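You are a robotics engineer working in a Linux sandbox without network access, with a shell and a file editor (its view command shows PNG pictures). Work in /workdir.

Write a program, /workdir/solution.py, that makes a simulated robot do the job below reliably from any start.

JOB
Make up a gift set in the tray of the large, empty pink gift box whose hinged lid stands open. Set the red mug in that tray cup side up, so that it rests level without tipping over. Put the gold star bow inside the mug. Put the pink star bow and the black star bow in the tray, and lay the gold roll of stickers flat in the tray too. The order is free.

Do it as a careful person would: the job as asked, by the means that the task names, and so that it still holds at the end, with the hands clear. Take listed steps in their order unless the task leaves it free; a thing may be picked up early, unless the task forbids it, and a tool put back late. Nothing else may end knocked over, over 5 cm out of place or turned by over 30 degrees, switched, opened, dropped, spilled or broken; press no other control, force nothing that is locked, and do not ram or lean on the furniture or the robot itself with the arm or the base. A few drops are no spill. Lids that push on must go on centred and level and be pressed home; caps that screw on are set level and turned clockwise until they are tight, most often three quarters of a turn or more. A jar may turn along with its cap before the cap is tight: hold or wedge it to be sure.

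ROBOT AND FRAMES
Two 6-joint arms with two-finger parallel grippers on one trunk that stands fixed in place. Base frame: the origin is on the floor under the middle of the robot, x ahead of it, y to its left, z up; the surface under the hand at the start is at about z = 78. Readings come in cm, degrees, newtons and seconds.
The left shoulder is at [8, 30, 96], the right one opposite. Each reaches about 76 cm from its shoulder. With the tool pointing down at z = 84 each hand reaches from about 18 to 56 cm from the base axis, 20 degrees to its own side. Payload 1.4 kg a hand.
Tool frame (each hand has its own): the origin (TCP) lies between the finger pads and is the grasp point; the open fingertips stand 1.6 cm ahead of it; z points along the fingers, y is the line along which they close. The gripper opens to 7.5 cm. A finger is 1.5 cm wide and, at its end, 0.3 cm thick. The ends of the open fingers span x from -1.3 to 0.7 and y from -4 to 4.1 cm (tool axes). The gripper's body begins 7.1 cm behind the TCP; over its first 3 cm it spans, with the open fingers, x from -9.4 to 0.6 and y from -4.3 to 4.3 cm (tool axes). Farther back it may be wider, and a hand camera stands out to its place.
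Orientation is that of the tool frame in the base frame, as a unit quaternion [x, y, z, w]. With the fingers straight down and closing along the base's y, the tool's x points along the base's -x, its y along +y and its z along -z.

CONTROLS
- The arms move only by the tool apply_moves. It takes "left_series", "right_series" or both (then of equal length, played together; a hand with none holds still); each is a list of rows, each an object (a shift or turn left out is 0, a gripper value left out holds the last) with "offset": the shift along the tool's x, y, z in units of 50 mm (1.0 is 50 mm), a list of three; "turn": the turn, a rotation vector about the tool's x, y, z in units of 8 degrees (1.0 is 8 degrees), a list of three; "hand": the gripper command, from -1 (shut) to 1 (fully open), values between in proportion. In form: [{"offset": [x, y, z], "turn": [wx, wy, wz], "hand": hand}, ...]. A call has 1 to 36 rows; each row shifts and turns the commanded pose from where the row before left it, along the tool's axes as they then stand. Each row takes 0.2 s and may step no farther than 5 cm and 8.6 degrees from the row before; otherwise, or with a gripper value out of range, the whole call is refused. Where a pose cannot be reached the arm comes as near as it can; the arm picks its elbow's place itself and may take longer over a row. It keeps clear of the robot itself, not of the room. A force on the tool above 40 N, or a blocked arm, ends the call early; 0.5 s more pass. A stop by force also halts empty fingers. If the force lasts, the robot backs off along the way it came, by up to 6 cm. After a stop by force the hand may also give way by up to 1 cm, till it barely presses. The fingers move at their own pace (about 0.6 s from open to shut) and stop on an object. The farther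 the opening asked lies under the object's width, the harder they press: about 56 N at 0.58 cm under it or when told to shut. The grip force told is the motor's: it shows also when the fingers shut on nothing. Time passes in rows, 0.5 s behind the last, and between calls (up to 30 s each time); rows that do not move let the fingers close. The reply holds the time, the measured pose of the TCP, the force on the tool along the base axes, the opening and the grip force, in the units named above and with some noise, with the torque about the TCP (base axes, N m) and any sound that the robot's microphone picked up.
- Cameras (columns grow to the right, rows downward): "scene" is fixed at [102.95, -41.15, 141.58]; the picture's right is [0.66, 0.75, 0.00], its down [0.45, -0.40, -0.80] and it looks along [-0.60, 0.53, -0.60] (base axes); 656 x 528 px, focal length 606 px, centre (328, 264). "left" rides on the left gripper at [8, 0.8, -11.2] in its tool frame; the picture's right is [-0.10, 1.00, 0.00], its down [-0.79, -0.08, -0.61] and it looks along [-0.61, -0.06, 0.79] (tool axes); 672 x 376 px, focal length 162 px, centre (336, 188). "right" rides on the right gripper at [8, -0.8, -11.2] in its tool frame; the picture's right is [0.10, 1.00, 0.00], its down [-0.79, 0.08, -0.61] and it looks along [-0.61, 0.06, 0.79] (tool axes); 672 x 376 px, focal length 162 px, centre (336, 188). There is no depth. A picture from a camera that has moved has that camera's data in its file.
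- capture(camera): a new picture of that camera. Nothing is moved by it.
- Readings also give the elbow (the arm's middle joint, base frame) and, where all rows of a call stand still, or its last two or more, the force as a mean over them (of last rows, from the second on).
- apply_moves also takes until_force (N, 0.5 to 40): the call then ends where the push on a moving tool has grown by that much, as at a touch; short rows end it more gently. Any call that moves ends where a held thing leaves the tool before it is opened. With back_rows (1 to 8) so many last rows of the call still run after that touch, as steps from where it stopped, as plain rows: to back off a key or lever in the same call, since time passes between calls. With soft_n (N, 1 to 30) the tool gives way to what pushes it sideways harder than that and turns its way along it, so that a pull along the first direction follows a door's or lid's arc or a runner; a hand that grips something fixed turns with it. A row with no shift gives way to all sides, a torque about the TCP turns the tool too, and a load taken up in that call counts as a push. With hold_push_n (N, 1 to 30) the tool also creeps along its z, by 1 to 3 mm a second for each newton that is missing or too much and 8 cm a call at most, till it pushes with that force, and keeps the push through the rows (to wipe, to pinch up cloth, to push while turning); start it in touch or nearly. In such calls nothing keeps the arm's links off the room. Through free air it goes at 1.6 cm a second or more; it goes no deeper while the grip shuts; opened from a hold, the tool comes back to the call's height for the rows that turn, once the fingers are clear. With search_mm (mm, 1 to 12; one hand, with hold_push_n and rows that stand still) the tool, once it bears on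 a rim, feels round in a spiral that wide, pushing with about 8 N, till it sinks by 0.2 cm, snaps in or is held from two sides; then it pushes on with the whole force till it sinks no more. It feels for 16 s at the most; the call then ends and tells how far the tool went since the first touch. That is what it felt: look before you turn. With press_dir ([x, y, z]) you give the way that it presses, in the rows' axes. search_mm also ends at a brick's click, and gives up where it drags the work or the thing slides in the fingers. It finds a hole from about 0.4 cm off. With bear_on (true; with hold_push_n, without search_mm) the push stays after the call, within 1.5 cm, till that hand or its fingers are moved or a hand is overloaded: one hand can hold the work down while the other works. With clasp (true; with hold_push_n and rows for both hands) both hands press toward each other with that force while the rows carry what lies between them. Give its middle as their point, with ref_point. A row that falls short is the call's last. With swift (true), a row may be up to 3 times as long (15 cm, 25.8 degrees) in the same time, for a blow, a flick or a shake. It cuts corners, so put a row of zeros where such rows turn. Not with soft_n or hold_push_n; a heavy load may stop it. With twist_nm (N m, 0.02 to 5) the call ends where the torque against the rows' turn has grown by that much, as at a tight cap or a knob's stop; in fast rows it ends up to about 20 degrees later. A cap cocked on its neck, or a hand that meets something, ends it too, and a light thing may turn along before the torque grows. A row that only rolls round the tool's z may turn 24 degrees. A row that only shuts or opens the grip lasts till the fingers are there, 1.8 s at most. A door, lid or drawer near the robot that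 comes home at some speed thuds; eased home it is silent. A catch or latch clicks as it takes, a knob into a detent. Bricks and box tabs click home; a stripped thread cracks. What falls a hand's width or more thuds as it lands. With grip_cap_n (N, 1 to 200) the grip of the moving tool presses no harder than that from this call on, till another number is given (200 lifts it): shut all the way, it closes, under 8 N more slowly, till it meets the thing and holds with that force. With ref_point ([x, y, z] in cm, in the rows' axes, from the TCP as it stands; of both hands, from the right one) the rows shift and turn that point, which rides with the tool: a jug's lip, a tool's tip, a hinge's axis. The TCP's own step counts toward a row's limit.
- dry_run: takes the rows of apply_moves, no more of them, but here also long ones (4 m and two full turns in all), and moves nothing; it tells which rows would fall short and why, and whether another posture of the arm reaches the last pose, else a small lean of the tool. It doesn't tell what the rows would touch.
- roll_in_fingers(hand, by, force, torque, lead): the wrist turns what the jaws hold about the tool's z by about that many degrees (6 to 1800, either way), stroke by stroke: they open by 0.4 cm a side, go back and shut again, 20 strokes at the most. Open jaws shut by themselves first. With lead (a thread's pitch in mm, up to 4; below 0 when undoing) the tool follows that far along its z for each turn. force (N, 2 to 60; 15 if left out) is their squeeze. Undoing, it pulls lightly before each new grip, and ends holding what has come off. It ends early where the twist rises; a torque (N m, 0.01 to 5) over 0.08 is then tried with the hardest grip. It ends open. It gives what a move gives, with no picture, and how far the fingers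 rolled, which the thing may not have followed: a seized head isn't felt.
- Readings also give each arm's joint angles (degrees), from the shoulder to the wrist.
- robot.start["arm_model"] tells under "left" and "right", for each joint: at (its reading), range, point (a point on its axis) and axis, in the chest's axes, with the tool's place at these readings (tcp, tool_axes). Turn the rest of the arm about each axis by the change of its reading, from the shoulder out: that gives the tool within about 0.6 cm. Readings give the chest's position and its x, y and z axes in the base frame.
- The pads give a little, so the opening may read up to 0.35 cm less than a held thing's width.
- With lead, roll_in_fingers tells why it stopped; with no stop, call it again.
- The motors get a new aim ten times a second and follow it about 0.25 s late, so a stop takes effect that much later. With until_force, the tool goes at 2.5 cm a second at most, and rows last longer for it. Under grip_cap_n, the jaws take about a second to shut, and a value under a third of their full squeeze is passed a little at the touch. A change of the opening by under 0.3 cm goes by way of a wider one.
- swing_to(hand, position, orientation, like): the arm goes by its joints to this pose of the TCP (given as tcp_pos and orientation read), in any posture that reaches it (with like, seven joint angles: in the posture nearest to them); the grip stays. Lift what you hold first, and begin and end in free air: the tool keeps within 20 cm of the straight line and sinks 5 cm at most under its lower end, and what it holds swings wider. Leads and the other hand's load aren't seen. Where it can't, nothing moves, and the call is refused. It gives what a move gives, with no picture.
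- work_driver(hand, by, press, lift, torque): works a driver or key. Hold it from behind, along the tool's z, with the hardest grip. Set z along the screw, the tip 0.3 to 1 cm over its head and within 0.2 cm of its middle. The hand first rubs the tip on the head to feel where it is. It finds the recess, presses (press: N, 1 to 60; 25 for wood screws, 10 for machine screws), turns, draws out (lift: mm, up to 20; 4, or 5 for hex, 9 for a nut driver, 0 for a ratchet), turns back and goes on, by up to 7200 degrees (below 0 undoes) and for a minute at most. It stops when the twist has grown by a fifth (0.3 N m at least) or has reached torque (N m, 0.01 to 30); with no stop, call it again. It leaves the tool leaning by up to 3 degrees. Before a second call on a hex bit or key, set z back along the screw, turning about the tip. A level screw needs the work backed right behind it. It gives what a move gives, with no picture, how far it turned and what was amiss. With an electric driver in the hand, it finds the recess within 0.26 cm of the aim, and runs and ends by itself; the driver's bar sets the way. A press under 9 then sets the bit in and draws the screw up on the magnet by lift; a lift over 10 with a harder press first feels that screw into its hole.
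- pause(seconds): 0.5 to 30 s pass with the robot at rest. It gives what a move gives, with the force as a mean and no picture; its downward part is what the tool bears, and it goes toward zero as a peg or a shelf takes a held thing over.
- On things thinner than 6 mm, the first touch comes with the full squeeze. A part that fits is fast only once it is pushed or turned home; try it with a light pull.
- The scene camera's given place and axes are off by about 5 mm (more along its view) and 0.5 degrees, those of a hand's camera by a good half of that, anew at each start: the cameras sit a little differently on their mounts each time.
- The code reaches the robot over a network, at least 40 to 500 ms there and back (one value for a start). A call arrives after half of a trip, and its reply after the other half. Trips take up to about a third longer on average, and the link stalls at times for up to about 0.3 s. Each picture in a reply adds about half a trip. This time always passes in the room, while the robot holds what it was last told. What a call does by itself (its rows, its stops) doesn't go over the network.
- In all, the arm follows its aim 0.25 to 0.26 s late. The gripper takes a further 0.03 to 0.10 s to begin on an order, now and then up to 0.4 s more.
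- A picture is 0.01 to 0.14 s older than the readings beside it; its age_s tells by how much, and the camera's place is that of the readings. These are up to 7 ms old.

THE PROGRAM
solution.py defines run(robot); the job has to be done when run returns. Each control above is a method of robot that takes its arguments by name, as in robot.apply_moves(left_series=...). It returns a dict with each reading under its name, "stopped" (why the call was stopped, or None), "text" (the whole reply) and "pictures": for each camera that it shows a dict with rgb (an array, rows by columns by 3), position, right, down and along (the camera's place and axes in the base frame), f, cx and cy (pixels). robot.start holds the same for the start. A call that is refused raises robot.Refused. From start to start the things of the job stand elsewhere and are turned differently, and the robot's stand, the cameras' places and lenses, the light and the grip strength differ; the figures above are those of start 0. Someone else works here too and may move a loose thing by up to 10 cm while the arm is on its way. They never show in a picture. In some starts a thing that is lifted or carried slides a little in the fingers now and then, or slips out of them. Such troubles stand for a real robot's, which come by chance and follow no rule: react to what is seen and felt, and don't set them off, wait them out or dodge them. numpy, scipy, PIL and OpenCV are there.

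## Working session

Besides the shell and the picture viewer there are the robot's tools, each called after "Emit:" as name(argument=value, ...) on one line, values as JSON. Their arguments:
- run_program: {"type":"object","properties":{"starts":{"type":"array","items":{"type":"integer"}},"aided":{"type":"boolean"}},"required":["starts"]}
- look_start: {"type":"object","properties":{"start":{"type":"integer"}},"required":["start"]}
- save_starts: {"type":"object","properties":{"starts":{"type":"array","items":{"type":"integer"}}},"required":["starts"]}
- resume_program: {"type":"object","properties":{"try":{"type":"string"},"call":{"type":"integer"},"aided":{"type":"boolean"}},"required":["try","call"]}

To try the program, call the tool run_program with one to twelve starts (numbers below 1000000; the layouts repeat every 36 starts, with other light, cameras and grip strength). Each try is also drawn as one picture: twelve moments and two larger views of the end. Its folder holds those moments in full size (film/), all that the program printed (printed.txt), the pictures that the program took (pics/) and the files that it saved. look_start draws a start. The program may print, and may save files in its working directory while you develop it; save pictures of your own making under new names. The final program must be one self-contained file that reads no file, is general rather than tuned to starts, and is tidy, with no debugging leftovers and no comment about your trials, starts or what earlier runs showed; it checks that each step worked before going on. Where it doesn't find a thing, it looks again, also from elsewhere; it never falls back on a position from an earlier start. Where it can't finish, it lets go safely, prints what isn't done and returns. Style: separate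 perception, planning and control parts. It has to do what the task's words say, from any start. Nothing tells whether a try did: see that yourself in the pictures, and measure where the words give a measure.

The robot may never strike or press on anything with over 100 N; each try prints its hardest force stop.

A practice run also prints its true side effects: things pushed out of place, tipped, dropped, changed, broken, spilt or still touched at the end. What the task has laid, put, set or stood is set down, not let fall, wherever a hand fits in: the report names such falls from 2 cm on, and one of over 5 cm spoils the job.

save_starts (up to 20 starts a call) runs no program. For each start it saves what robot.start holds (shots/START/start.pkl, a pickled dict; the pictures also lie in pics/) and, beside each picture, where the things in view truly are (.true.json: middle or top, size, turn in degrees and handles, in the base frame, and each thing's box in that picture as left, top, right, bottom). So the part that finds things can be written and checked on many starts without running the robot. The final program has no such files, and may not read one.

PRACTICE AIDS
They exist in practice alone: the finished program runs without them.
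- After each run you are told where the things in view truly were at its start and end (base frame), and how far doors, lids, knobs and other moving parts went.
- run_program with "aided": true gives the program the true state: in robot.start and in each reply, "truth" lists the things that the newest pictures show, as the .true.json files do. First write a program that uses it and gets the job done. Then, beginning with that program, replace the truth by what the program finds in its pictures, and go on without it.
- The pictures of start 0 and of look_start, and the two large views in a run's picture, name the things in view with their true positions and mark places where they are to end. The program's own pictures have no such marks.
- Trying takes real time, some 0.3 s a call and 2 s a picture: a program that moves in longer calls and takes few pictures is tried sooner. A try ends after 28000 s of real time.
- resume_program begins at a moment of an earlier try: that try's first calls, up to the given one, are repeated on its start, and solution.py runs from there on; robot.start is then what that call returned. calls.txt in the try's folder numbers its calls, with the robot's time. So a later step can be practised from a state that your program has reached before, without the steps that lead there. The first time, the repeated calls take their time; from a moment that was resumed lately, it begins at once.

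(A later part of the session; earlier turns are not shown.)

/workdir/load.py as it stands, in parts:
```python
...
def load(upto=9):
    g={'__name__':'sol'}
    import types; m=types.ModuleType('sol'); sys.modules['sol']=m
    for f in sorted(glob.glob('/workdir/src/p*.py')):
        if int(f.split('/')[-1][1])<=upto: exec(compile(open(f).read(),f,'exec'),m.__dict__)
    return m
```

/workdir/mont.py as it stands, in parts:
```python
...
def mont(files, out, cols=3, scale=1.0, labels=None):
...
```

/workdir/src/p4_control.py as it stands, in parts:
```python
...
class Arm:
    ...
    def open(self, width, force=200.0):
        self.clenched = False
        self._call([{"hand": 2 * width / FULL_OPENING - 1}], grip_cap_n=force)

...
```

Emit:
run_program(starts=[1000,1001,1002,1003,1004,1005,1006,1007,1008,1009,1010,1011])

```text
start 1000: the program ran to its end; ended at 263 s after 169 calls; force stops 0; side effects: none; picture: runs/039_start1000/film.png
truly, at the start (base frame, cm): mug middle [60.6, 35.5, 82.7], turned 3.0 degrees; pink large magnetic gift box tray top [72.0, 1.0, 78.2], turned -92.0 degrees; star bow middle [42.1, 48.9, 78.9], turned 89.0 degrees; star bow middle [41.8, 20.8, 78.9], turned 77.0 degrees; star bow middle [34.1, 37.4, 78.9], turned -122.0 degrees; seal sticker roll middle [48.0, -7.6, 79.5], turned 96.0 degrees; cord offcut middle [41.9, -17.0, 78.2]; black rag middle [42.4, 7.0, 78.2]; sliding gift box middle [61.0, 85.0, 80.2], turned -180.0 degrees
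truly, at the end (base frame, cm): mug middle [67.5, 4.8, 83.0], turned -6.0 degrees; pink large magnetic gift box tray top [72.0, 1.0, 78.2], turned -92.0 degrees; star bow middle [66.4, 5.1, 79.9], turned 80.0 degrees; star bow middle [66.2, -9.6, 79.2], turned 22.0 degrees; star bow middle [67.9, 11.9, 79.2], turned -112.0 degrees; seal sticker roll middle [69.4, -3.1, 79.8], turned 71.0 degrees; cord offcut middle [41.9, -17.0, 78.2]
truly, parts that move: pink sliding gift box ribbon tab turns from -150 (shut) to 150 (open) degrees: -0 at the start, -0 to -0 on the way, -0 at the end; gold magnetic gift box lid turns from 0 (shut) to 125 (open) degrees: -0 at the start, -0 to -0 on the way, -0 at the end; pink sliding gift box drawer slides from 0 (shut) to 100 (open) mm: -0 at the start, -0 to -0 on the way, -0 at the end; gold magnetic gift box ribbon tab turns from -150 (shut) to 150 (open) degrees: 0 at the start, 0 to 0 on the way, 0 at the end; pink large magnetic gift box lid turns from 0 (shut) to 125 (open) degrees: 125 at the start, 125 to 125 on the way, 125 at the end; pink large magnetic gift box ribbon tab turns from -150 (shut) to 150 (open) degrees: -124.6 at the start, -124.6 to -124.6 on the way, -124.6 at the end
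The gift set is made up.

start 1001: the program ran to its end; ended at 273 s after 164 calls; force stops 0; side effects: none; picture: runs/039_start1001/film.png
truly, at the start (base frame, cm): mug middle [65.8, 18.1, 82.7], turned 157.0 degrees; pink large magnetic gift box tray top [67.0, -9.0, 78.2], turned -92.0 degrees; star bow middle [38.4, 43.9, 78.9], turned -132.0 degrees; star bow middle [33.4, 15.0, 78.9], turned -86.0 degrees; star bow middle [23.9, 29.3, 78.9], turned 79.0 degrees; seal sticker roll middle [26.4, -23.5, 79.5], turned -172.0 degrees; cord offcut middle [36.9, -27.0, 78.2]; black rag middle [37.4, -3.0, 78.2]; large magnetic gift box middle [67.0, -9.0, 81.5], turned -92.0 degrees; ribbon spool middle [58.0, 59.0, 79.4], turned -164.0 degrees; gold magnetic gift box ribbon tab middle [75.8, 25.0, 79.3], turned to 0.0 degrees (shut -150.0, open 150.0); gold magnetic gift box lid middle [80.8, 25.0, 82.9], turned to -0.0 degrees (shut 0.0, open 125.0); magnetic gift box middle [82.0, 25.0, 80.5], turned -90.0 degrees; pink sliding gift box ribbon tab middle [78.4, 49.0, 80.3], turned to -0.0 degrees (shut -150.0, open 150.0)
truly, at the end (base frame, cm): mug middle [63.6, 0.1, 83.0], turned 148.0 degrees; pink large magnetic gift box tray top [67.0, -9.0, 78.2], turned -92.0 degrees; star bow middle [62.4, -18.2, 79.2], turned -150.0 degrees; star bow middle [70.1, -12.3, 79.2], turned 21.0 degrees; seal sticker roll middle [61.3, -9.0, 79.8], turned 111.0 degrees; ribbon spool middle [58.0, 59.0, 79.4], turned -164.0 degrees; sliding gift box middle [56.0, 75.0, 80.2], turned -180.0 degrees; cord offcut middle [36.9, -27.0, 78.2]
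truly, parts that move: gold magnetic gift box ribbon tab turns from -150 (shut) to 150 (open) degrees: 0 at the start, 0 to 0 on the way, 0 at the end; gold magnetic gift box lid turns from 0 (shut) to 125 (open) degrees: -0 at the start, -0 to -0 on the way, -0 at the end; pink sliding gift box ribbon tab turns from -150 (shut) to 150 (open) degrees: -0 at the start, -0 to -0 on the way, -0 at the end; pink magnetic gift box ribbon tab turns from -150 (shut) to 150 (open) degrees: 0 at the start, 0 to 0 on the way, 0 at the end; pink large magnetic gift box lid turns from 0 (shut) to 125 (open) degrees: 125 at the start, 125 to 125 on the way, 125 at the end; pink sliding gift box drawer slides from 0 (shut) to 100 (open) mm: -0 at the start, -0 to -0 on the way, -0 at the end; pink large magnetic gift box ribbon tab turns from -150 (shut) to 150 (open) degrees: -124.6 at the start, -124.6 to -124.6 on the way, -124.6 at the end
The gift set is made up.

start 1002: the program ran to its end; ended at 347 s after 252 calls; force stops 0; side effects: none; picture: runs/039_start1002/film.png
truly, at the start (base frame, cm): mug middle [71.1, 20.7, 82.7], turned -151.0 degrees; pink large magnetic gift box tray top [77.0, -14.0, 78.2], turned -92.0 degrees; star bow middle [42.6, 27.2, 78.9], turned 63.0 degrees; star bow middle [47.5, 6.8, 78.9], turned 105.0 degrees; star bow middle [35.2, 13.1, 78.9], turned 102.0 degrees; seal sticker roll middle [53.3, -21.8, 79.5], turned 87.0 degrees; cord offcut middle [46.9, -32.0, 78.2]; black rag middle [47.4, -8.0, 78.2]; ribbon spool middle [68.0, 54.0, 79.4], turned -164.0 degrees; large magnetic gift box middle [77.0, -14.0, 81.5], turned -92.0 degrees
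truly, at the end (base frame, cm): mug middle [71.3, -4.2, 83.0], turned -141.0 degrees; pink large magnetic gift box tray top [76.6, -14.1, 78.2], turned -91.0 degrees; star bow middle [72.2, -3.4, 79.9], turned 61.0 degrees; star bow middle [73.8, -26.4, 79.2], turned 48.0 degrees; star bow middle [70.1, -20.2, 79.2], turned 34.0 degrees; seal sticker roll middle [72.4, -12.9, 79.8], turned 73.0 degrees; cord offcut middle [46.9, -32.0, 78.2]; ribbon spool middle [68.0, 54.0, 79.4], turned -164.0 degrees; sliding gift box middle [66.0, 70.0, 80.2], turned -180.0 degrees
truly, parts that move: gold magnetic gift box lid turns from 0 (shut) to 125 (open) degrees: -0 at the start, -0 to -0 on the way, -0 at the end; pink sliding gift box drawer slides from 0 (shut) to 100 (open) mm: -0 at the start, -0 to -0 on the way, -0 at the end; pink sliding gift box ribbon tab turns from -150 (shut) to 150 (open) degrees: -0 at the start, -0 to -0 on the way, -0 at the end; pink large magnetic gift box lid turns from 0 (shut) to 125 (open) degrees: 125 at the start, 125 to 125 on the way, 125 at the end; pink large magnetic gift box ribbon tab turns from -150 (shut) to 150 (open) degrees: -124.6 at the start, -124.7 to -124.6 on the way, -124.6 at the end; gold magnetic gift box ribbon tab turns from -150 (shut) to 150 (open) degrees: 0 at the start, 0 to 0 on the way, 0 at the end; pink magnetic gift box lid turns from 0 (shut) to 125 (open) degrees: -0 at the start, -0 to -0 on the way, -0 at the end
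Setback: the red mug met something on its way down
The gift set is made up.

start 1003: the program ran to its end; ended at 259 s after 165 calls; force stops 0; side effects: none; picture: runs/039_start1003/film.png
truly, at the start (base frame, cm): mug middle [53.6, 28.3, 82.7], turned -154.0 degrees; pink large magnetic gift box tray top [62.0, -9.0, 78.2], turned -92.0 degrees; star bow middle [42.1, 16.9, 78.9], turned -80.0 degrees; star bow middle [32.3, 13.2, 78.9], turned 169.0 degrees; star bow middle [23.5, 32.7, 78.9], turned 174.0 degrees; seal sticker roll middle [29.0, -21.7, 79.5], turned 83.0 degrees; cord offcut middle [31.9, -27.0, 78.2]; ribbon spool middle [53.0, 59.0, 79.4], turned -164.0 degrees; sliding gift box middle [51.0, 75.0, 80.2], turned -180.0 degrees; black rag middle [32.4, -3.0, 78.2]; large magnetic gift box middle [62.0, -9.0, 81.5], turned -92.0 degrees; smoothing block middle [51.0, 92.0, 79.1], turned -100.0 degrees; pink magnetic gift box lid middle [69.6, 73.0, 83.9], turned to -0.0 degrees (shut 0.0, open 125.0)
truly, at the end (base frame, cm): mug middle [59.2, 0.3, 83.0], turned -163.0 degrees; pink large magnetic gift box tray top [62.0, -9.0, 78.2], turned -92.0 degrees; star bow middle [61.0, 0.8, 79.9], turned -75.0 degrees; star bow middle [57.2, -18.2, 79.2], turned 124.0 degrees; star bow middle [68.2, -17.0, 79.2], turned 90.0 degrees; seal sticker roll middle [55.2, -8.6, 79.8], turned 27.0 degrees; ribbon spool middle [53.0, 59.0, 79.4], turned -164.0 degrees; cord offcut middle [31.9, -27.0, 78.2]
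truly, parts that move: pink magnetic gift box lid turns from 0 (shut) to 125 (open) degrees: -0 at the start, -0 to -0 on the way, -0 at the end; gold magnetic gift box ribbon tab turns from -150 (shut) to 150 (open) degrees: 0 at the start, 0 to 0 on the way, 0 at the end; gold magnetic gift box lid turns from 0 (shut) to 125 (open) degrees: -0 at the start, -0 to -0 on the way, -0 at the end; pink sliding gift box ribbon tab turns from -150 (shut) to 150 (open) degrees: -0 at the start, -0 to -0 on the way, -0 at the end; pink sliding gift box drawer slides from 0 (shut) to 100 (open) mm: -0 at the start, -0 to -0 on the way, -0 at the end; pink large magnetic gift box lid turns from 0 (shut) to 125 (open) degrees: 125 at the start, 125 to 125 on the way, 125 at the end; pink large magnetic gift box ribbon tab turns from -150 (shut) to 150 (open) degrees: -124.6 at the start, -124.6 to -124.6 on the way, -124.6 at the end; pink magnetic gift box ribbon tab turns from -150 (shut) to 150 (open) degrees: 0 at the start, 0 to 0 on the way, 0 at the end
The gift set is made up.

start 1004: the program ran to its end; ended at 291 s after 172 calls; force stops 0; side effects: none; picture: runs/039_start1004/film.png
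truly, at the start (base frame, cm): mug middle [57.1, 31.2, 82.7], turned 179.0 degrees; pink large magnetic gift box tray top [67.0, -4.0, 78.2], turned -92.0 degrees; star bow middle [44.2, 31.6, 78.9], turned 54.0 degrees; star bow middle [34.2, 32.5, 78.9], turned 16.0 degrees; star bow middle [22.7, 17.0, 78.9], turned -23.0 degrees; seal sticker roll middle [48.9, -16.2, 79.5], turned 96.0 degrees; cord offcut middle [36.9, -22.0, 78.2]; ribbon spool middle [58.0, 64.0, 79.4], turned -164.0 degrees; black rag middle [37.4, 2.0, 78.2]; sliding gift box middle [56.0, 80.0, 80.2], turned -180.0 degrees; large magnetic gift box middle [67.0, -4.0, 81.5], turned -92.0 degrees
truly, at the end (base frame, cm): mug middle [61.3, -3.5, 83.0], turned 130.0 degrees; pink large magnetic gift box tray top [67.0, -4.0, 78.2], turned -92.0 degrees; star bow middle [62.8, -5.2, 79.9], turned -14.0 degrees; star bow middle [63.2, 5.4, 79.2], turned -13.0 degrees; star bow middle [60.7, -13.2, 79.2], turned -36.0 degrees; seal sticker roll middle [71.5, -13.0, 79.8], turned 92.0 degrees; ribbon spool middle [58.0, 64.0, 79.4], turned -164.0 degrees; sliding gift box middle [56.0, 80.0, 80.2], turned -180.0 degrees; cord offcut middle [36.9, -22.0, 78.2]
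truly, parts that move: pink large magnetic gift box lid turns from 0 (shut) to 125 (open) degrees: 125 at the start, 125 to 125 on the way, 125 at the end; gold magnetic gift box lid turns from 0 (shut) to 125 (open) degrees: -0 at the start, -0 to -0 on the way, -0 at the end; pink sliding gift box ribbon tab turns from -150 (shut) to 150 (open) degrees: -0 at the start, -0 to -0 on the way, -0 at the end; pink sliding gift box drawer slides from 0 (shut) to 100 (open) mm: -0 at the start, -0 to -0 on the way, -0 at the end; gold magnetic gift box ribbon tab turns from -150 (shut) to 150 (open) degrees: 0 at the start, 0 to 0 on the way, 0 at the end; pink large magnetic gift box ribbon tab turns from -150 (shut) to 150 (open) degrees: -124.6 at the start, -124.6 to -124.6 on the way, -124.6 at the end
The gift set is made up.

start 1005: the program ran to its end; ended at 320 s after 182 calls; force stops 0; side effects: none; picture: runs/039_start1005/film.png
truly, at the start (base frame, cm): mug middle [57.9, 22.0, 82.7], turned 67.0 degrees; pink large magnetic gift box tray top [72.0, -14.0, 78.2], turned -92.0 degrees; star bow middle [45.3, 14.0, 78.9], turned 83.0 degrees; star bow middle [57.4, 8.2, 78.9], turned 77.0 degrees; star bow middle [29.8, 13.7, 78.9], turned 39.0 degrees; seal sticker roll middle [45.0, -22.5, 79.5], turned -37.0 degrees; cord offcut middle [41.9, -32.0, 78.2]; black rag middle [42.4, -8.0, 78.2]; ribbon spool middle [63.0, 54.0, 79.4], turned -164.0 degrees; large magnetic gift box middle [72.0, -14.0, 81.5], turned -92.0 degrees; gold magnetic gift box ribbon tab middle [80.8, 20.0, 79.3], turned to 0.0 degrees (shut -150.0, open 150.0)
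truly, at the end (base frame, cm): mug middle [66.6, -1.6, 83.0], turned 18.0 degrees; pink large magnetic gift box tray top [72.0, -14.0, 78.2], turned -92.0 degrees; star bow middle [69.6, -18.9, 79.2], turned 42.0 degrees; star bow middle [64.7, -24.6, 79.2], turned -17.0 degrees; seal sticker roll middle [68.0, -11.4, 79.8], turned -31.0 degrees; cord offcut middle [41.9, -32.0, 78.2]; ribbon spool middle [63.0, 54.0, 79.4], turned -164.0 degrees
truly, parts that move: gold magnetic gift box ribbon tab turns from -150 (shut) to 150 (open) degrees: 0 at the start, 0 to 0 on the way, 0 at the end; gold magnetic gift box lid turns from 0 (shut) to 125 (open) degrees: -0 at the start, -0 to -0 on the way, -0 at the end; pink sliding gift box drawer slides from 0 (shut) to 100 (open) mm: -0 at the start, -0 to -0 on the way, -0 at the end; pink sliding gift box ribbon tab turns from -150 (shut) to 150 (open) degrees: -0 at the start, -0 to -0 on the way, -0 at the end; pink large magnetic gift box lid turns from 0 (shut) to 125 (open) degrees: 125 at the start, 125 to 125 on the way, 125 at the end; pink large magnetic gift box ribbon tab turns from -150 (shut) to 150 (open) degrees: -124.6 at the start, -124.6 to -124.6 on the way, -124.6 at the end
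Setback: the pink star bow is not where it was
The gift set is made up.

start 1006: the program ran to its end; ended at 313 s after 197 calls; force stops 0; side effects: none; picture: runs/039_start1006/film.png
truly, at the start (base frame, cm): mug middle [65.9, 8.3, 82.7], turned 75.0 degrees; pink large magnetic gift box tray top [67.0, -19.0, 78.2], turned -92.0 degrees; star bow middle [39.2, 26.3, 78.9], turned -105.0 degrees; star bow middle [29.1, 11.9, 78.9], turned -103.0 degrees; star bow middle [29.0, 20.8, 78.9], turned -172.0 degrees; seal sticker roll middle [34.3, -27.4, 79.5], turned -105.0 degrees; cord offcut middle [36.9, -37.0, 78.2]; black rag middle [37.4, -13.0, 78.2]; ribbon spool middle [58.0, 49.0, 79.4], turned -164.0 degrees; large magnetic gift box middle [67.0, -19.0, 81.5], turned -92.0 degrees; sliding gift box middle [56.0, 65.0, 80.2], turned -180.0 degrees; pink sliding gift box ribbon tab middle [78.4, 39.0, 80.3], turned to -0.0 degrees (shut -150.0, open 150.0); pink magnetic gift box ribbon tab middle [68.3, 63.0, 79.6], turned to 0.0 degrees (shut -150.0, open 150.0); gold magnetic gift box lid middle [80.8, 15.0, 82.9], turned to -0.0 degrees (shut 0.0, open 125.0)
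truly, at the end (base frame, cm): mug middle [69.3, -28.8, 83.0], turned 43.0 degrees; pink large magnetic gift box tray top [67.0, -19.0, 78.2], turned -92.0 degrees; star bow middle [59.0, -28.3, 79.2], turned -162.0 degrees; star bow middle [64.6, -21.1, 79.2], turned 131.0 degrees; seal sticker roll middle [63.1, -11.8, 79.8], turned -130.0 degrees; cord offcut middle [36.9, -37.0, 78.2]; sliding gift box middle [56.0, 65.0, 80.2], turned -180.0 degrees; ribbon spool middle [58.0, 49.0, 79.4], turned -164.0 degrees; smoothing block middle [56.0, 82.0, 79.1], turned -100.0 degrees
truly, parts that move: pink sliding gift box ribbon tab turns from -150 (shut) to 150 (open) degrees: -0 at the start, -0 to -0 on the way, -0 at the end; pink magnetic gift box ribbon tab turns from -150 (shut) to 150 (open) degrees: 0 at the start, 0 to 0 on the way, 0 at the end; gold magnetic gift box lid turns from 0 (shut) to 125 (open) degrees: -0 at the start, -0 to -0 on the way, -0 at the end; gold magnetic gift box ribbon tab turns from -150 (shut) to 150 (open) degrees: 0 at the start, 0 to 0 on the way, 0 at the end; pink large magnetic gift box lid turns from 0 (shut) to 125 (open) degrees: 125 at the start, 125 to 125 on the way, 125 at the end; pink sliding gift box drawer slides from 0 (shut) to 100 (open) mm: -0 at the start, -0 to -0 on the way, -0 at the end; pink magnetic gift box lid turns from 0 (shut) to 125 (open) degrees: -0 at the start, -0 to -0 on the way, -0 at the end; pink large magnetic gift box ribbon tab turns from -150 (shut) to 150 (open) degrees: -124.6 at the start, -124.6 to -124.6 on the way, -124.6 at the end
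The gift set is made up.

start 1007: the program ran to its end; ended at 282 s after 174 calls; force stops 0; side effects: none; picture: runs/039_start1007/film.png
truly, at the start (base frame, cm): mug middle [52.1, 21.1, 82.7], turned -87.0 degrees; pink large magnetic gift box tray top [67.0, -14.0, 78.2], turned -92.0 degrees; star bow middle [30.5, 27.2, 78.9], turned -118.0 degrees; star bow middle [28.5, 17.9, 78.9], turned 115.0 degrees; star bow middle [42.7, 20.8, 78.9], turned -70.0 degrees; seal sticker roll middle [31.8, -23.8, 79.5], turned 145.0 degrees; cord offcut middle [36.9, -32.0, 78.2]; black rag middle [37.4, -8.0, 78.2]; ribbon spool middle [58.0, 54.0, 79.4], turned -164.0 degrees; large magnetic gift box middle [67.0, -14.0, 81.5], turned -92.0 degrees; gold magnetic gift box ribbon tab middle [75.8, 20.0, 79.3], turned to 0.0 degrees (shut -150.0, open 150.0); pink sliding gift box ribbon tab middle [78.4, 44.0, 80.3], turned to -0.0 degrees (shut -150.0, open 150.0); gold magnetic gift box lid middle [80.8, 20.0, 82.9], turned to -0.0 degrees (shut 0.0, open 125.0); sliding gift box middle [56.0, 70.0, 80.2], turned -180.0 degrees; magnetic gift box middle [82.0, 20.0, 80.5], turned -90.0 degrees
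truly, at the end (base frame, cm): mug middle [62.0, -4.6, 83.0], turned -44.0 degrees; pink large magnetic gift box tray top [67.0, -14.0, 78.2], turned -92.0 degrees; star bow middle [63.8, -23.2, 79.2], turned 58.0 degrees; star bow middle [71.9, -23.9, 79.2], turned -98.0 degrees; seal sticker roll middle [60.3, -13.9, 79.8], turned 128.0 degrees; cord offcut middle [36.9, -32.0, 78.2]; ribbon spool middle [58.0, 54.0, 79.4], turned -164.0 degrees; sliding gift box middle [56.0, 70.0, 80.2], turned -180.0 degrees; smoothing block middle [56.0, 87.0, 79.1], turned -100.0 degrees
truly, parts that move: gold magnetic gift box ribbon tab turns from -150 (shut) to 150 (open) degrees: 0 at the start, 0 to 0 on the way, 0 at the end; pink sliding gift box ribbon tab turns from -150 (shut) to 150 (open) degrees: -0 at the start, -0 to -0 on the way, -0 at the end; gold magnetic gift box lid turns from 0 (shut) to 125 (open) degrees: -0 at the start, -0 to -0 on the way, -0 at the end; pink sliding gift box drawer slides from 0 (shut) to 100 (open) mm: -0 at the start, -0 to -0 on the way, -0 at the end; pink magnetic gift box ribbon tab turns from -150 (shut) to 150 (open) degrees: 0 at the start, 0 to 0 on the way, 0 at the end; pink large magnetic gift box lid turns from 0 (shut) to 125 (open) degrees: 125 at the start, 125 to 125 on the way, 125 at the end; pink large magnetic gift box ribbon tab turns from -150 (shut) to 150 (open) degrees: -124.6 at the start, -124.6 to -124.6 on the way, -124.6 at the end
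The gift set is made up.

start 1008: the program ran to its end; ended at 265 s after 171 calls; force stops 0; side effects: none; picture: runs/039_start1008/film.png
truly, at the start (base frame, cm): mug middle [60.0, 21.9, 82.7], turned 25.0 degrees; pink large magnetic gift box tray top [72.0, -9.0, 78.2], turned -92.0 degrees; star bow middle [40.2, 42.5, 78.9], turned 168.0 degrees; star bow middle [32.6, 16.4, 78.9], turned -68.0 degrees; star bow middle [30.4, 27.0, 78.9], turned 9.0 degrees; seal sticker roll middle [49.4, -18.6, 79.5], turned -152.0 degrees; cord offcut middle [41.9, -27.0, 78.2]; black rag middle [42.4, -3.0, 78.2]; ribbon spool middle [63.0, 59.0, 79.4], turned -164.0 degrees; large magnetic gift box middle [72.0, -9.0, 81.5], turned -92.0 degrees; gold magnetic gift box ribbon tab middle [80.8, 25.0, 79.3], turned to 0.0 degrees (shut -150.0, open 150.0)
truly, at the end (base frame, cm): mug middle [68.5, 1.0, 83.0], turned -11.0 degrees; pink large magnetic gift box tray top [72.0, -9.0, 78.2], turned -92.0 degrees; star bow middle [69.2, -19.7, 79.2], turned -138.0 degrees; star bow middle [64.5, -13.8, 79.2], turned -42.0 degrees; seal sticker roll middle [68.0, -7.5, 79.8], turned -166.0 degrees; cord offcut middle [41.9, -27.0, 78.2]; ribbon spool middle [63.0, 59.0, 79.4], turned -164.0 degrees
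truly, parts that move: gold magnetic gift box ribbon tab turns from -150 (shut) to 150 (open) degrees: 0 at the start, 0 to 0 on the way, 0 at the end; pink sliding gift box ribbon tab turns from -150 (shut) to 150 (open) degrees: -0 at the start, -0 to -0 on the way, -0 at the end; pink magnetic gift box ribbon tab turns from -150 (shut) to 150 (open) degrees: 0 at the start, 0 to 0 on the way, 0 at the end; gold magnetic gift box lid turns from 0 (shut) to 125 (open) degrees: -0 at the start, -0 to -0 on the way, -0 at the end; pink sliding gift box drawer slides from 0 (shut) to 100 (open) mm: -0 at the start, -0 to -0 on the way, -0 at the end; pink large magnetic gift box lid turns from 0 (shut) to 125 (open) degrees: 125 at the start, 125 to 125 on the way, 125 at the end; pink large magnetic gift box ribbon tab turns from -150 (shut) to 150 (open) degrees: -124.6 at the start, -124.6 to -124.6 on the way, -124.6 at the end
The gift set is made up.

start 1009: the program ran to its end; ended at 365 s after 235 calls; force stops 0; side effects: none; picture: runs/039_start1009/film.png
truly, at the start (base frame, cm): mug middle [65.4, 11.2, 82.7], turned -117.0 degrees; pink large magnetic gift box tray top [67.0, -19.0, 78.2], turned -92.0 degrees; star bow middle [50.7, 9.7, 78.9], turned 58.0 degrees; star bow middle [37.8, 19.3, 78.9], turned -153.0 degrees; star bow middle [24.3, 23.2, 78.9], turned 90.0 degrees; seal sticker roll middle [32.5, -31.3, 79.5], turned 163.0 degrees; cord offcut middle [36.9, -37.0, 78.2]; black rag middle [37.4, -13.0, 78.2]; ribbon spool middle [58.0, 49.0, 79.4], turned -164.0 degrees; large magnetic gift box middle [67.0, -19.0, 81.5], turned -92.0 degrees; sliding gift box middle [56.0, 65.0, 80.2], turned -180.0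 degrees; gold magnetic gift box ribbon tab middle [75.8, 15.0, 79.3], turned to 0.0 degrees (shut -150.0, open 150.0); pink sliding gift box ribbon tab middle [78.4, 39.0, 80.3], turned to -0.0 degrees (shut -150.0, open 150.0); gold magnetic gift box lid middle [80.8, 15.0, 82.9], turned to -0.0 degrees (shut 0.0, open 125.0); pink magnetic gift box ribbon tab middle [68.3, 63.0, 79.6], turned to 0.0 degrees (shut -150.0, open 150.0)
truly, at the end (base frame, cm): mug middle [67.7, -22.4, 83.0], turned 91.0 degrees; pink large magnetic gift box tray top [67.0, -19.0, 78.2], turned -92.0 degrees; star bow middle [67.0, -24.1, 79.9], turned -46.0 degrees; star bow middle [63.5, -9.4, 79.2], turned 177.0 degrees; star bow middle [61.5, -18.1, 79.2], turned -43.0 degrees; seal sticker roll middle [59.7, -27.3, 79.8], turned 170.0 degrees; cord offcut middle [36.9, -37.0, 78.2]; sliding gift box middle [56.0, 65.0, 80.2], turned -180.0 degrees; ribbon spool middle [58.0, 49.0, 79.4], turned -164.0 degrees; smoothing block middle [56.0, 82.0, 79.1], turned -100.0 degrees
truly, parts that move: gold magnetic gift box ribbon tab turns from -150 (shut) to 150 (open) degrees: 0 at the start, 0 to 0 on the way, 0 at the end; pink sliding gift box ribbon tab turns from -150 (shut) to 150 (open) degrees: -0 at the start, -0 to -0 on the way, -0 at the end; gold magnetic gift box lid turns from 0 (shut) to 125 (open) degrees: -0 at the start, -0 to -0 on the way, -0 at the end; pink magnetic gift box ribbon tab turns from -150 (shut) to 150 (open) degrees: 0 at the start, 0 to 0 on the way, 0 at the end; pink sliding gift box drawer slides from 0 (shut) to 100 (open) mm: -0 at the start, -0 to -0 on the way, -0 at the end; pink large magnetic gift box lid turns from 0 (shut) to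 125 (open) degrees: 125 at the start, 125 to 125 on the way, 125 at the end; pink large magnetic gift box ribbon tab turns from -150 (shut) to 150 (open) degrees: -124.6 at the start, -124.6 to -124.6 on the way, -124.6 at the end
The gift set is made up.

start 1010: the program ran to its end; ended at 275 s after 165 calls; force stops 0; side effects: none; picture: runs/039_start1010/film.png
truly, at the start (base frame, cm): mug middle [66.1, 28.6, 82.7], turned 127.0 degrees; pink large magnetic gift box tray top [72.0, -9.0, 78.2], turned -92.0 degrees; star bow middle [45.2, 24.7, 78.9], turned 160.0 degrees; star bow middle [49.3, 12.4, 78.9], turned -139.0 degrees; star bow middle [28.4, 20.2, 78.9], turned 148.0 degrees; seal sticker roll middle [52.7, -21.2, 79.5], turned -61.0 degrees; cord offcut middle [41.9, -27.0, 78.2]; black rag middle [42.4, -3.0, 78.2]; ribbon spool middle [63.0, 59.0, 79.4], turned -164.0 degrees; large magnetic gift box middle [72.0, -9.0, 81.5], turned -92.0 degrees; gold magnetic gift box ribbon tab middle [80.8, 25.0, 79.3], turned to 0.0 degrees (shut -150.0, open 150.0)
truly, at the end (base frame, cm): mug middle [66.9, 0.7, 83.0], turned 65.0 degrees; pink large magnetic gift box tray top [72.0, -9.0, 78.2], turned -92.0 degrees; star bow middle [66.5, -1.3, 79.9], turned 105.0 degrees; star bow middle [69.7, -8.5, 79.2], turned 171.0 degrees; star bow middle [64.6, -13.8, 79.2], turned 60.0 degrees; seal sticker roll middle [69.3, -19.2, 79.8], turned -81.0 degrees; cord offcut middle [41.9, -27.0, 78.2]; ribbon spool middle [63.0, 59.0, 79.4], turned -164.0 degrees; sliding gift box middle [61.0, 75.0, 80.2], turned -180.0 degrees
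truly, parts that move: gold magnetic gift box ribbon tab turns from -150 (shut) to 150 (open) degrees: 0 at the start, 0 to 0 on the way, 0 at the end; gold magnetic gift box lid turns from 0 (shut) to 125 (open) degrees: -0 at the start, -0 to -0 on the way, -0 at the end; pink sliding gift box ribbon tab turns from -150 (shut) to 150 (open) degrees: -0 at the start, -0 to -0 on the way, -0 at the end; pink sliding gift box drawer slides from 0 (shut) to 100 (open) mm: -0 at the start, -0 to -0 on the way, -0 at the end; pink large magnetic gift box lid turns from 0 (shut) to 125 (open) degrees: 125 at the start, 125 to 125 on the way, 125 at the end; pink large magnetic gift box ribbon tab turns from -150 (shut) to 150 (open) degrees: -124.6 at the start, -124.6 to -124.6 on the way, -124.6 at the end
The gift set is made up.

start 1011: the program ran to its end; ended at 338 s after 205 calls; force stops 0; side effects: none; picture: runs/039_start1011/film.png
truly, at the start (base frame, cm): mug middle [74.0, 13.6, 82.7], turned -168.0 degrees; pink large magnetic gift box tray top [77.0, -14.0, 78.2], turned -92.0 degrees; star bow middle [48.6, 20.0, 78.9], turned 79.0 degrees; star bow middle [49.0, 7.2, 78.9], turned -103.0 degrees; star bow middle [36.9, 20.1, 78.9], turned 146.0 degrees; seal sticker roll middle [43.4, -21.8, 79.5], turned 170.0 degrees; cord offcut middle [46.9, -32.0, 78.2]; black rag middle [47.4, -8.0, 78.2]; ribbon spool middle [68.0, 54.0, 79.4], turned -164.0 degrees; large magnetic gift box middle [77.0, -14.0, 81.5], turned -92.0 degrees
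truly, at the end (base frame, cm): mug middle [72.6, -4.9, 83.0], turned 48.0 degrees; pink large magnetic gift box tray top [77.0, -14.0, 78.2], turned -92.0 degrees; star bow middle [70.9, -5.7, 79.9], turned -74.0 degrees; star bow middle [71.2, -20.3, 79.2], turned -135.0 degrees; star bow middle [74.0, -26.1, 79.2], turned 70.0 degrees; seal sticker roll middle [74.5, -14.0, 79.8], turned 170.0 degrees; cord offcut middle [46.9, -32.0, 78.2]; ribbon spool middle [68.0, 54.0, 79.4], turned -164.0 degrees
truly, parts that move: gold magnetic gift box lid turns from 0 (shut) to 125 (open) degrees: -0 at the start, -0 to -0 on the way, -0 at the end; gold magnetic gift box ribbon tab turns from -150 (shut) to 150 (open) degrees: 0 at the start, 0 to 0 on the way, 0 at the end; pink sliding gift box ribbon tab turns from -150 (shut) to 150 (open) degrees: -0 at the start, -0 to -0 on the way, -0 at the end; pink large magnetic gift box lid turns from 0 (shut) to 125 (open) degrees: 125 at the start, 125 to 125 on the way, 125 at the end; pink sliding gift box drawer slides from 0 (shut) to 100 (open) mm: -0 at the start, -0 to -0 on the way, -0 at the end; pink large magnetic gift box ribbon tab turns from -150 (shut) to 150 (open) degrees: -124.6 at the start, -124.6 to -124.6 on the way, -124.6 at the end
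Setback: the black star bow is not where it was
The gift set is made up.
```

View /workdir/runs/039_start1001/film.png

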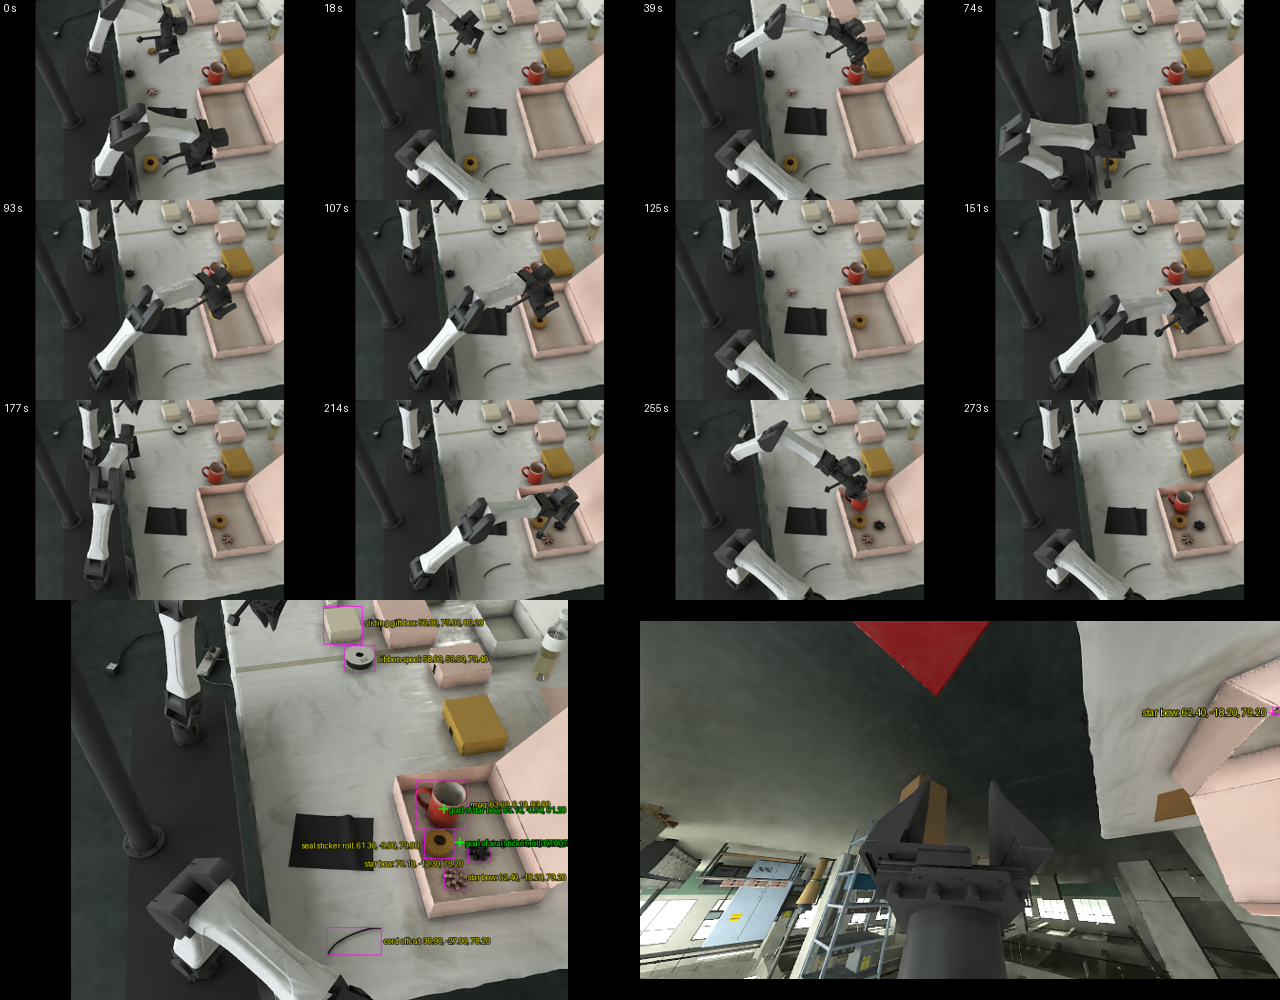

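```bash
cd /workdir && ls runs/039_start1001 runs/039_start1001/film runs/039_start1001/pics | tr '\n' ' '; echo; cat runs/039_start1001/pics/$(ls runs/039_start1001/pics | grep json | tail -2 | head -1)
```

```text
runs/039_start1001: calls.txt film film.png pics printed.txt solution.py  runs/039_start1001/film: 00_0s.png 01_18s.png 02_39s.png 03_74s.png 04_93s.png 05_107s.png 06_125s.png 07_151s.png 08_177s.png 09_214s.png 10_255s.png 11_273s.png  runs/039_start1001/pics: 000_left.json 000_left.png 000_right.json 000_right.png 000_scene.json 000_scene.png 008_left.json 008_left.png 010_left.json 010_left.png 027_left.json 027_left.png 030_left.json 030_left.png 042_left.json 042_left.png 043_scene.json 043_scene.png 051_right.json 051_right.png 053_right.json 053_right.png 067_right.json 067_right.png 079_right.json 079_right.png 080_scene.json 080_scene.png 084_scene.json 084_scene.png 090_right.json 090_right.png 092_right.json 092_right.png 105_right.json 105_right.png 115_right.json 115_right.png 116_scene.json 116_scene.png 121_right.json 121_right.png 123_right.json 123_right.png 127_right.json 127_right.png 139_right.json 139_right.png 149_right.json 149_right.png 150_scene.json 150_scene.png 157_left.json 157_left.png 159_left.json 159_left.png 171_left.json 171_left.png 174_left.json 174_left.png 187_left.json 187_left.png 188_scene.json 188_scene.png 191_scene.json 191_scene.png 
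{"position": [21.64, -70.48, 189.49], "right": [0.9825, -0.1862, 0.0], "down": [-0.1503, -0.7928, -0.5906], "along": [0.11, 0.5803, -0.807], "f": 725.3, "cx": 328.0, "cy": 264.0, "age_s": 0.051}
```

```bash
cd /workdir && cat > inmug.py <<'EOF'
# usage: inmug.py run start:sx,sy:ex,ey ...   crops of the hand pictures that look most steeply into the mug
import sys,glob,json,numpy as np,cv2
run=sys.argv[1]; rows=[]
for a in sys.argv[2:]:
    s,*places=a.split(':'); tiles=[]
    fs=sorted(glob.glob(f'runs/{run}_start{s}/pics/*_left.json')+glob.glob(f'runs/{run}_start{s}/pics/*_right.json'))
    for k,pl in enumerate(places):
        p=np.array([*map(float,pl.split(',')),84.]); c=[]
        for i,f in enumerate(fs):
            if k==0 and i<6 or k==1 and i<len(fs)-5: continue
            j=json.load(open(f)); d=p-np.array(j['position']); l=np.array([j['right'],j['down'],j['along']])@d
            if l[2]<3: continue
            u=np.array([j['cx'],j['cy']])+j['f']*l[:2]/l[2]
            if not(0<u[0]<672 and 0<u[1]<376): continue
            c.append((np.hypot(*d[:2])/-d[2],f,u,j['f']*9/l[2]))
        for _,f,u,r in (sorted(c,key=lambda x:x[0])+[(0,None,0,0)]*3)[:3]:
            if f is None: tiles.append(np.zeros((200,200,3),np.uint8)); continue
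            im=cv2.imread(f[:-4]+'png'); r=int(r)
            t=cv2.resize(cv2.getRectSubPix(im,(2*r,2*r),tuple(map(float,u))),(200,200),interpolation=cv2.INTER_CUBIC)
            t=(255*(t/255.)**0.65).astype(np.uint8)
            cv2.putText(t,f"{s} {f.split('/')[-1][:5]}",(2,14),0,0.5,(0,255,0),1); tiles.append(t)
    rows.append(np.hstack(tiles))
cv2.imwrite('v/inmug.png',np.vstack(rows))
EOF
python3 inmug.py 039 1001:67.5,17.4:65.2,-0.9 1005:57.2,20.3:64.8,-2.2 1006:65.4,6.5:67.9,-30.1 1007:52,23:60.6,-3.3 1008:58.3,21.1:66.6,1.4
```

```text
(no output)
```

View /workdir/v/inmug.png

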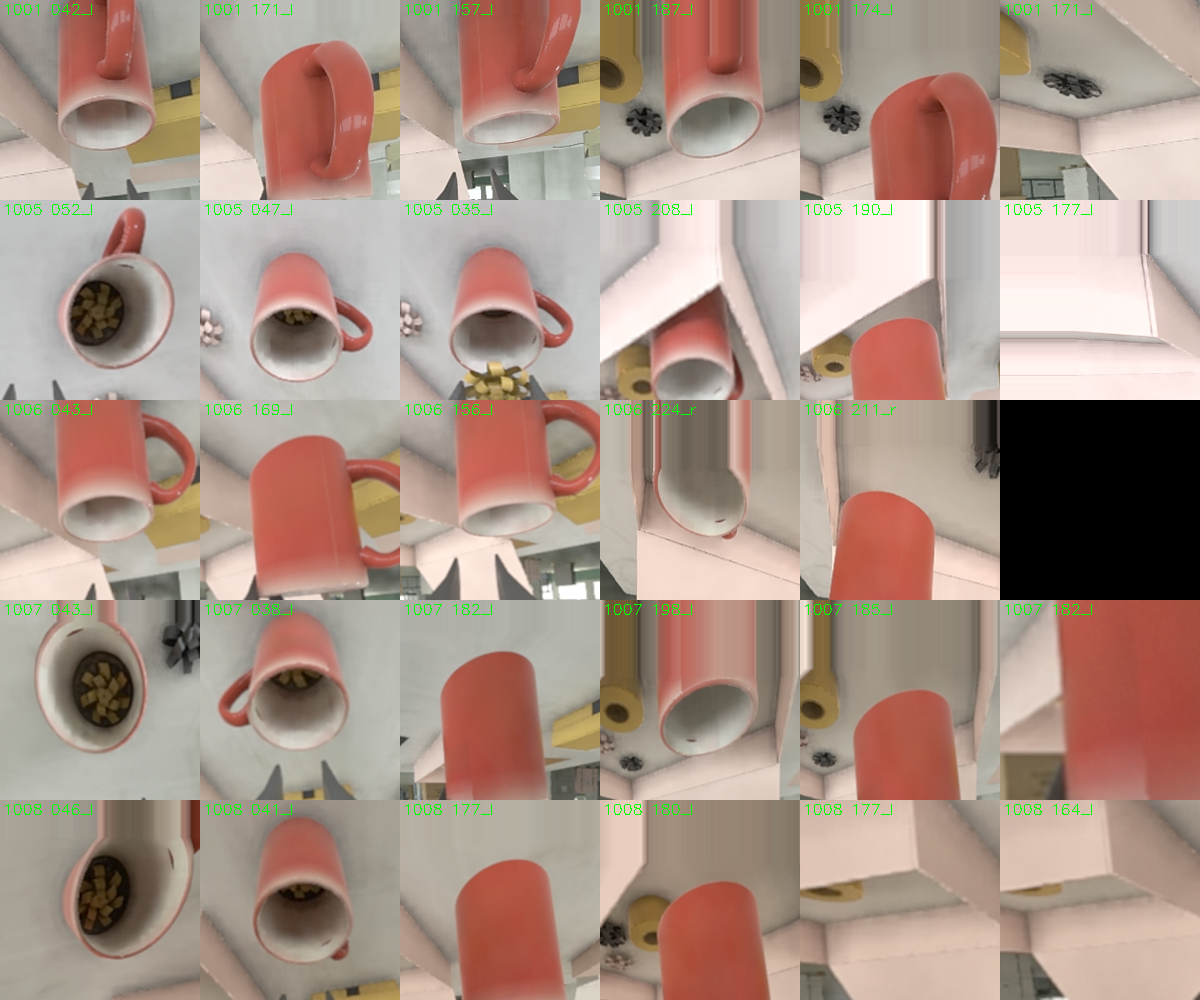

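```bash
cd /workdir && ls runs/039_start1002/pics | grep png | tail -22 | tr '\n' ' '; echo; cat mont.py | head -20; awk '$1>=175' runs/039_start1002/calls.txt | awk '{printf "%s:%s:%s ", $1,$2,substr($4,1,3)}'
```

```text
168_left.png 180_left.png 183_left.png 193_left.png 194_scene.png 201_right.png 204_right.png 219_right.png 222_right.png 223_scene.png 224_right.png 231_right.png 235_right.png 247_right.png 248_scene.png 252_right.png 254_right.png 264_right.png 268_right.png 280_right.png 281_scene.png 284_scene.png 
import sys, cv2, numpy as np
def mont(files, out, cols=3, scale=1.0, labels=None):
    ims=[]
    for i,f in enumerate(files):
        im=cv2.imread(f) if isinstance(f,str) else f.copy()
        if scale!=1: im=cv2.resize(im,None,fx=scale,fy=scale,interpolation=cv2.INTER_AREA if scale<1 else cv2.INTER_CUBIC)
        if labels: cv2.putText(im,str(labels[i]),(5,20),0,0.7,(0,255,0),2)
        ims.append(im)
    h=max(i.shape[0] for i in ims); w=max(i.shape[1] for i in ims)
    rows=(len(ims)+cols-1)//cols
    M=np.zeros((rows*h,cols*w,3),np.uint8)
    for k,im in enumerate(ims):
        r,c=divmod(k,cols); M[r*h:r*h+im.shape[0],c*w:c*w+im.shape[1]]=im
    cv2.imwrite(out,M)
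175:251.7:app 176:251.8:cap 177:253.1:app 178:253.9:app 179:254.7:app 180:255.5:app 181:256.4:app 182:257.1:app 183:258.0:app 184:258.8:app 185:259.6:app 186:260.6:app 187:261.4:app 188:263.4:app 189:264.4:app 190:264.5:cap 191:272.8:app 192:273.7:swi 193:273.8:cap 194:274.6:cap 195:275.4:cap 196:277.2:app 197:278.2:app 198:279.0:app 199:279.9:app 200:280.7:app 201:282.1:app 202:282.2:cap 203:289.3:app 204:290.1:swi 205:290.1:cap 206:291.4:app 207:292.2:app 208:293.0:app 209:293.8:app 210:294.6:app 211:295.4:app 212:296.4:app 213:297.9:app 214:298.9:app 215:300.1:app 216:301.2:app 217:301.3:cap 218:301.9:cap 219:304.0:app 220:305.2:app 221:306.1:swi 222:306.2:cap 223:307.7:app 224:307.8:cap 225:309.2:app 226:310.0:app 227:310.8:app 228:311.6:app 229:312.4:app 230:313.8:app 231:314.6:app 232:316.6:app 233:317.7:app 234:317.8:cap 235:324.6:app 236:325.4:swi 237:325.5:cap 238:327.0:app 239:328.4:app 240:329.2:app 241:330.0:app 242:330.8:app 243:331.6:app 244:333.9:app 245:334.9:app 246:336.1:app 247:337.7:app 248:337.8:cap 249:338.3:cap 250:346.0:app 251:346.8:swi 252:346.9:cap 
```

View /workdir/runs/039_start1002/film.png

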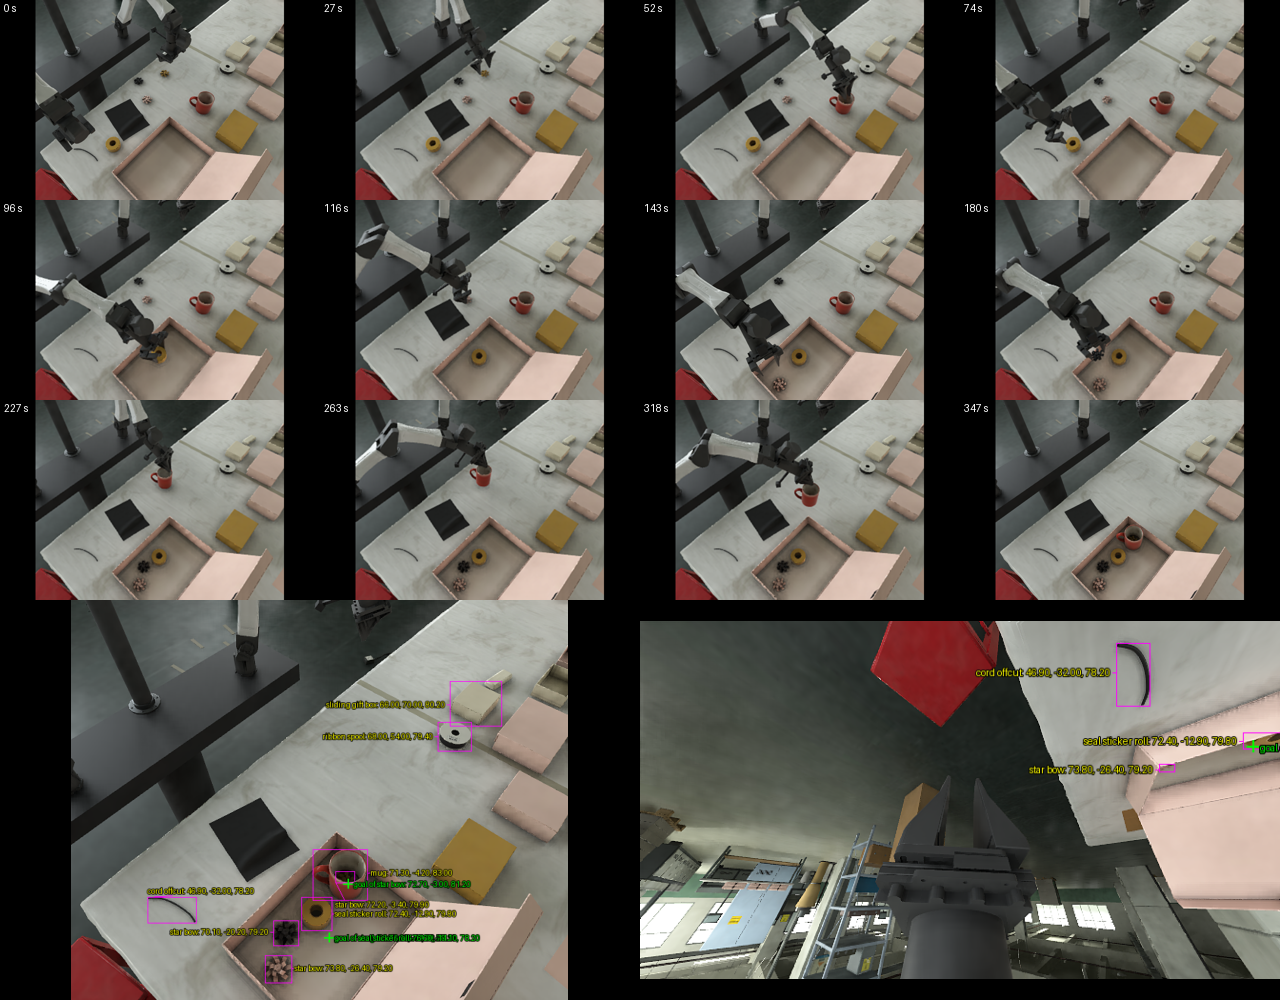

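```bash
cd /workdir && python3 - <<'EOF'
from mont import mont
d='runs/039_start1002/pics/'
n=['219_right','222_right','223_scene','224_right','231_right','235_right','264_right','268_right','280_right']
import cv2
ims=[cv2.imread(d+x+'.png') for x in n]
ims=[i if i.shape[0]<400 else i[100:476] for i in ims]
mont(ims,'v/a.png',3,0.7,n)
EOF
```

```text
(no output)
```

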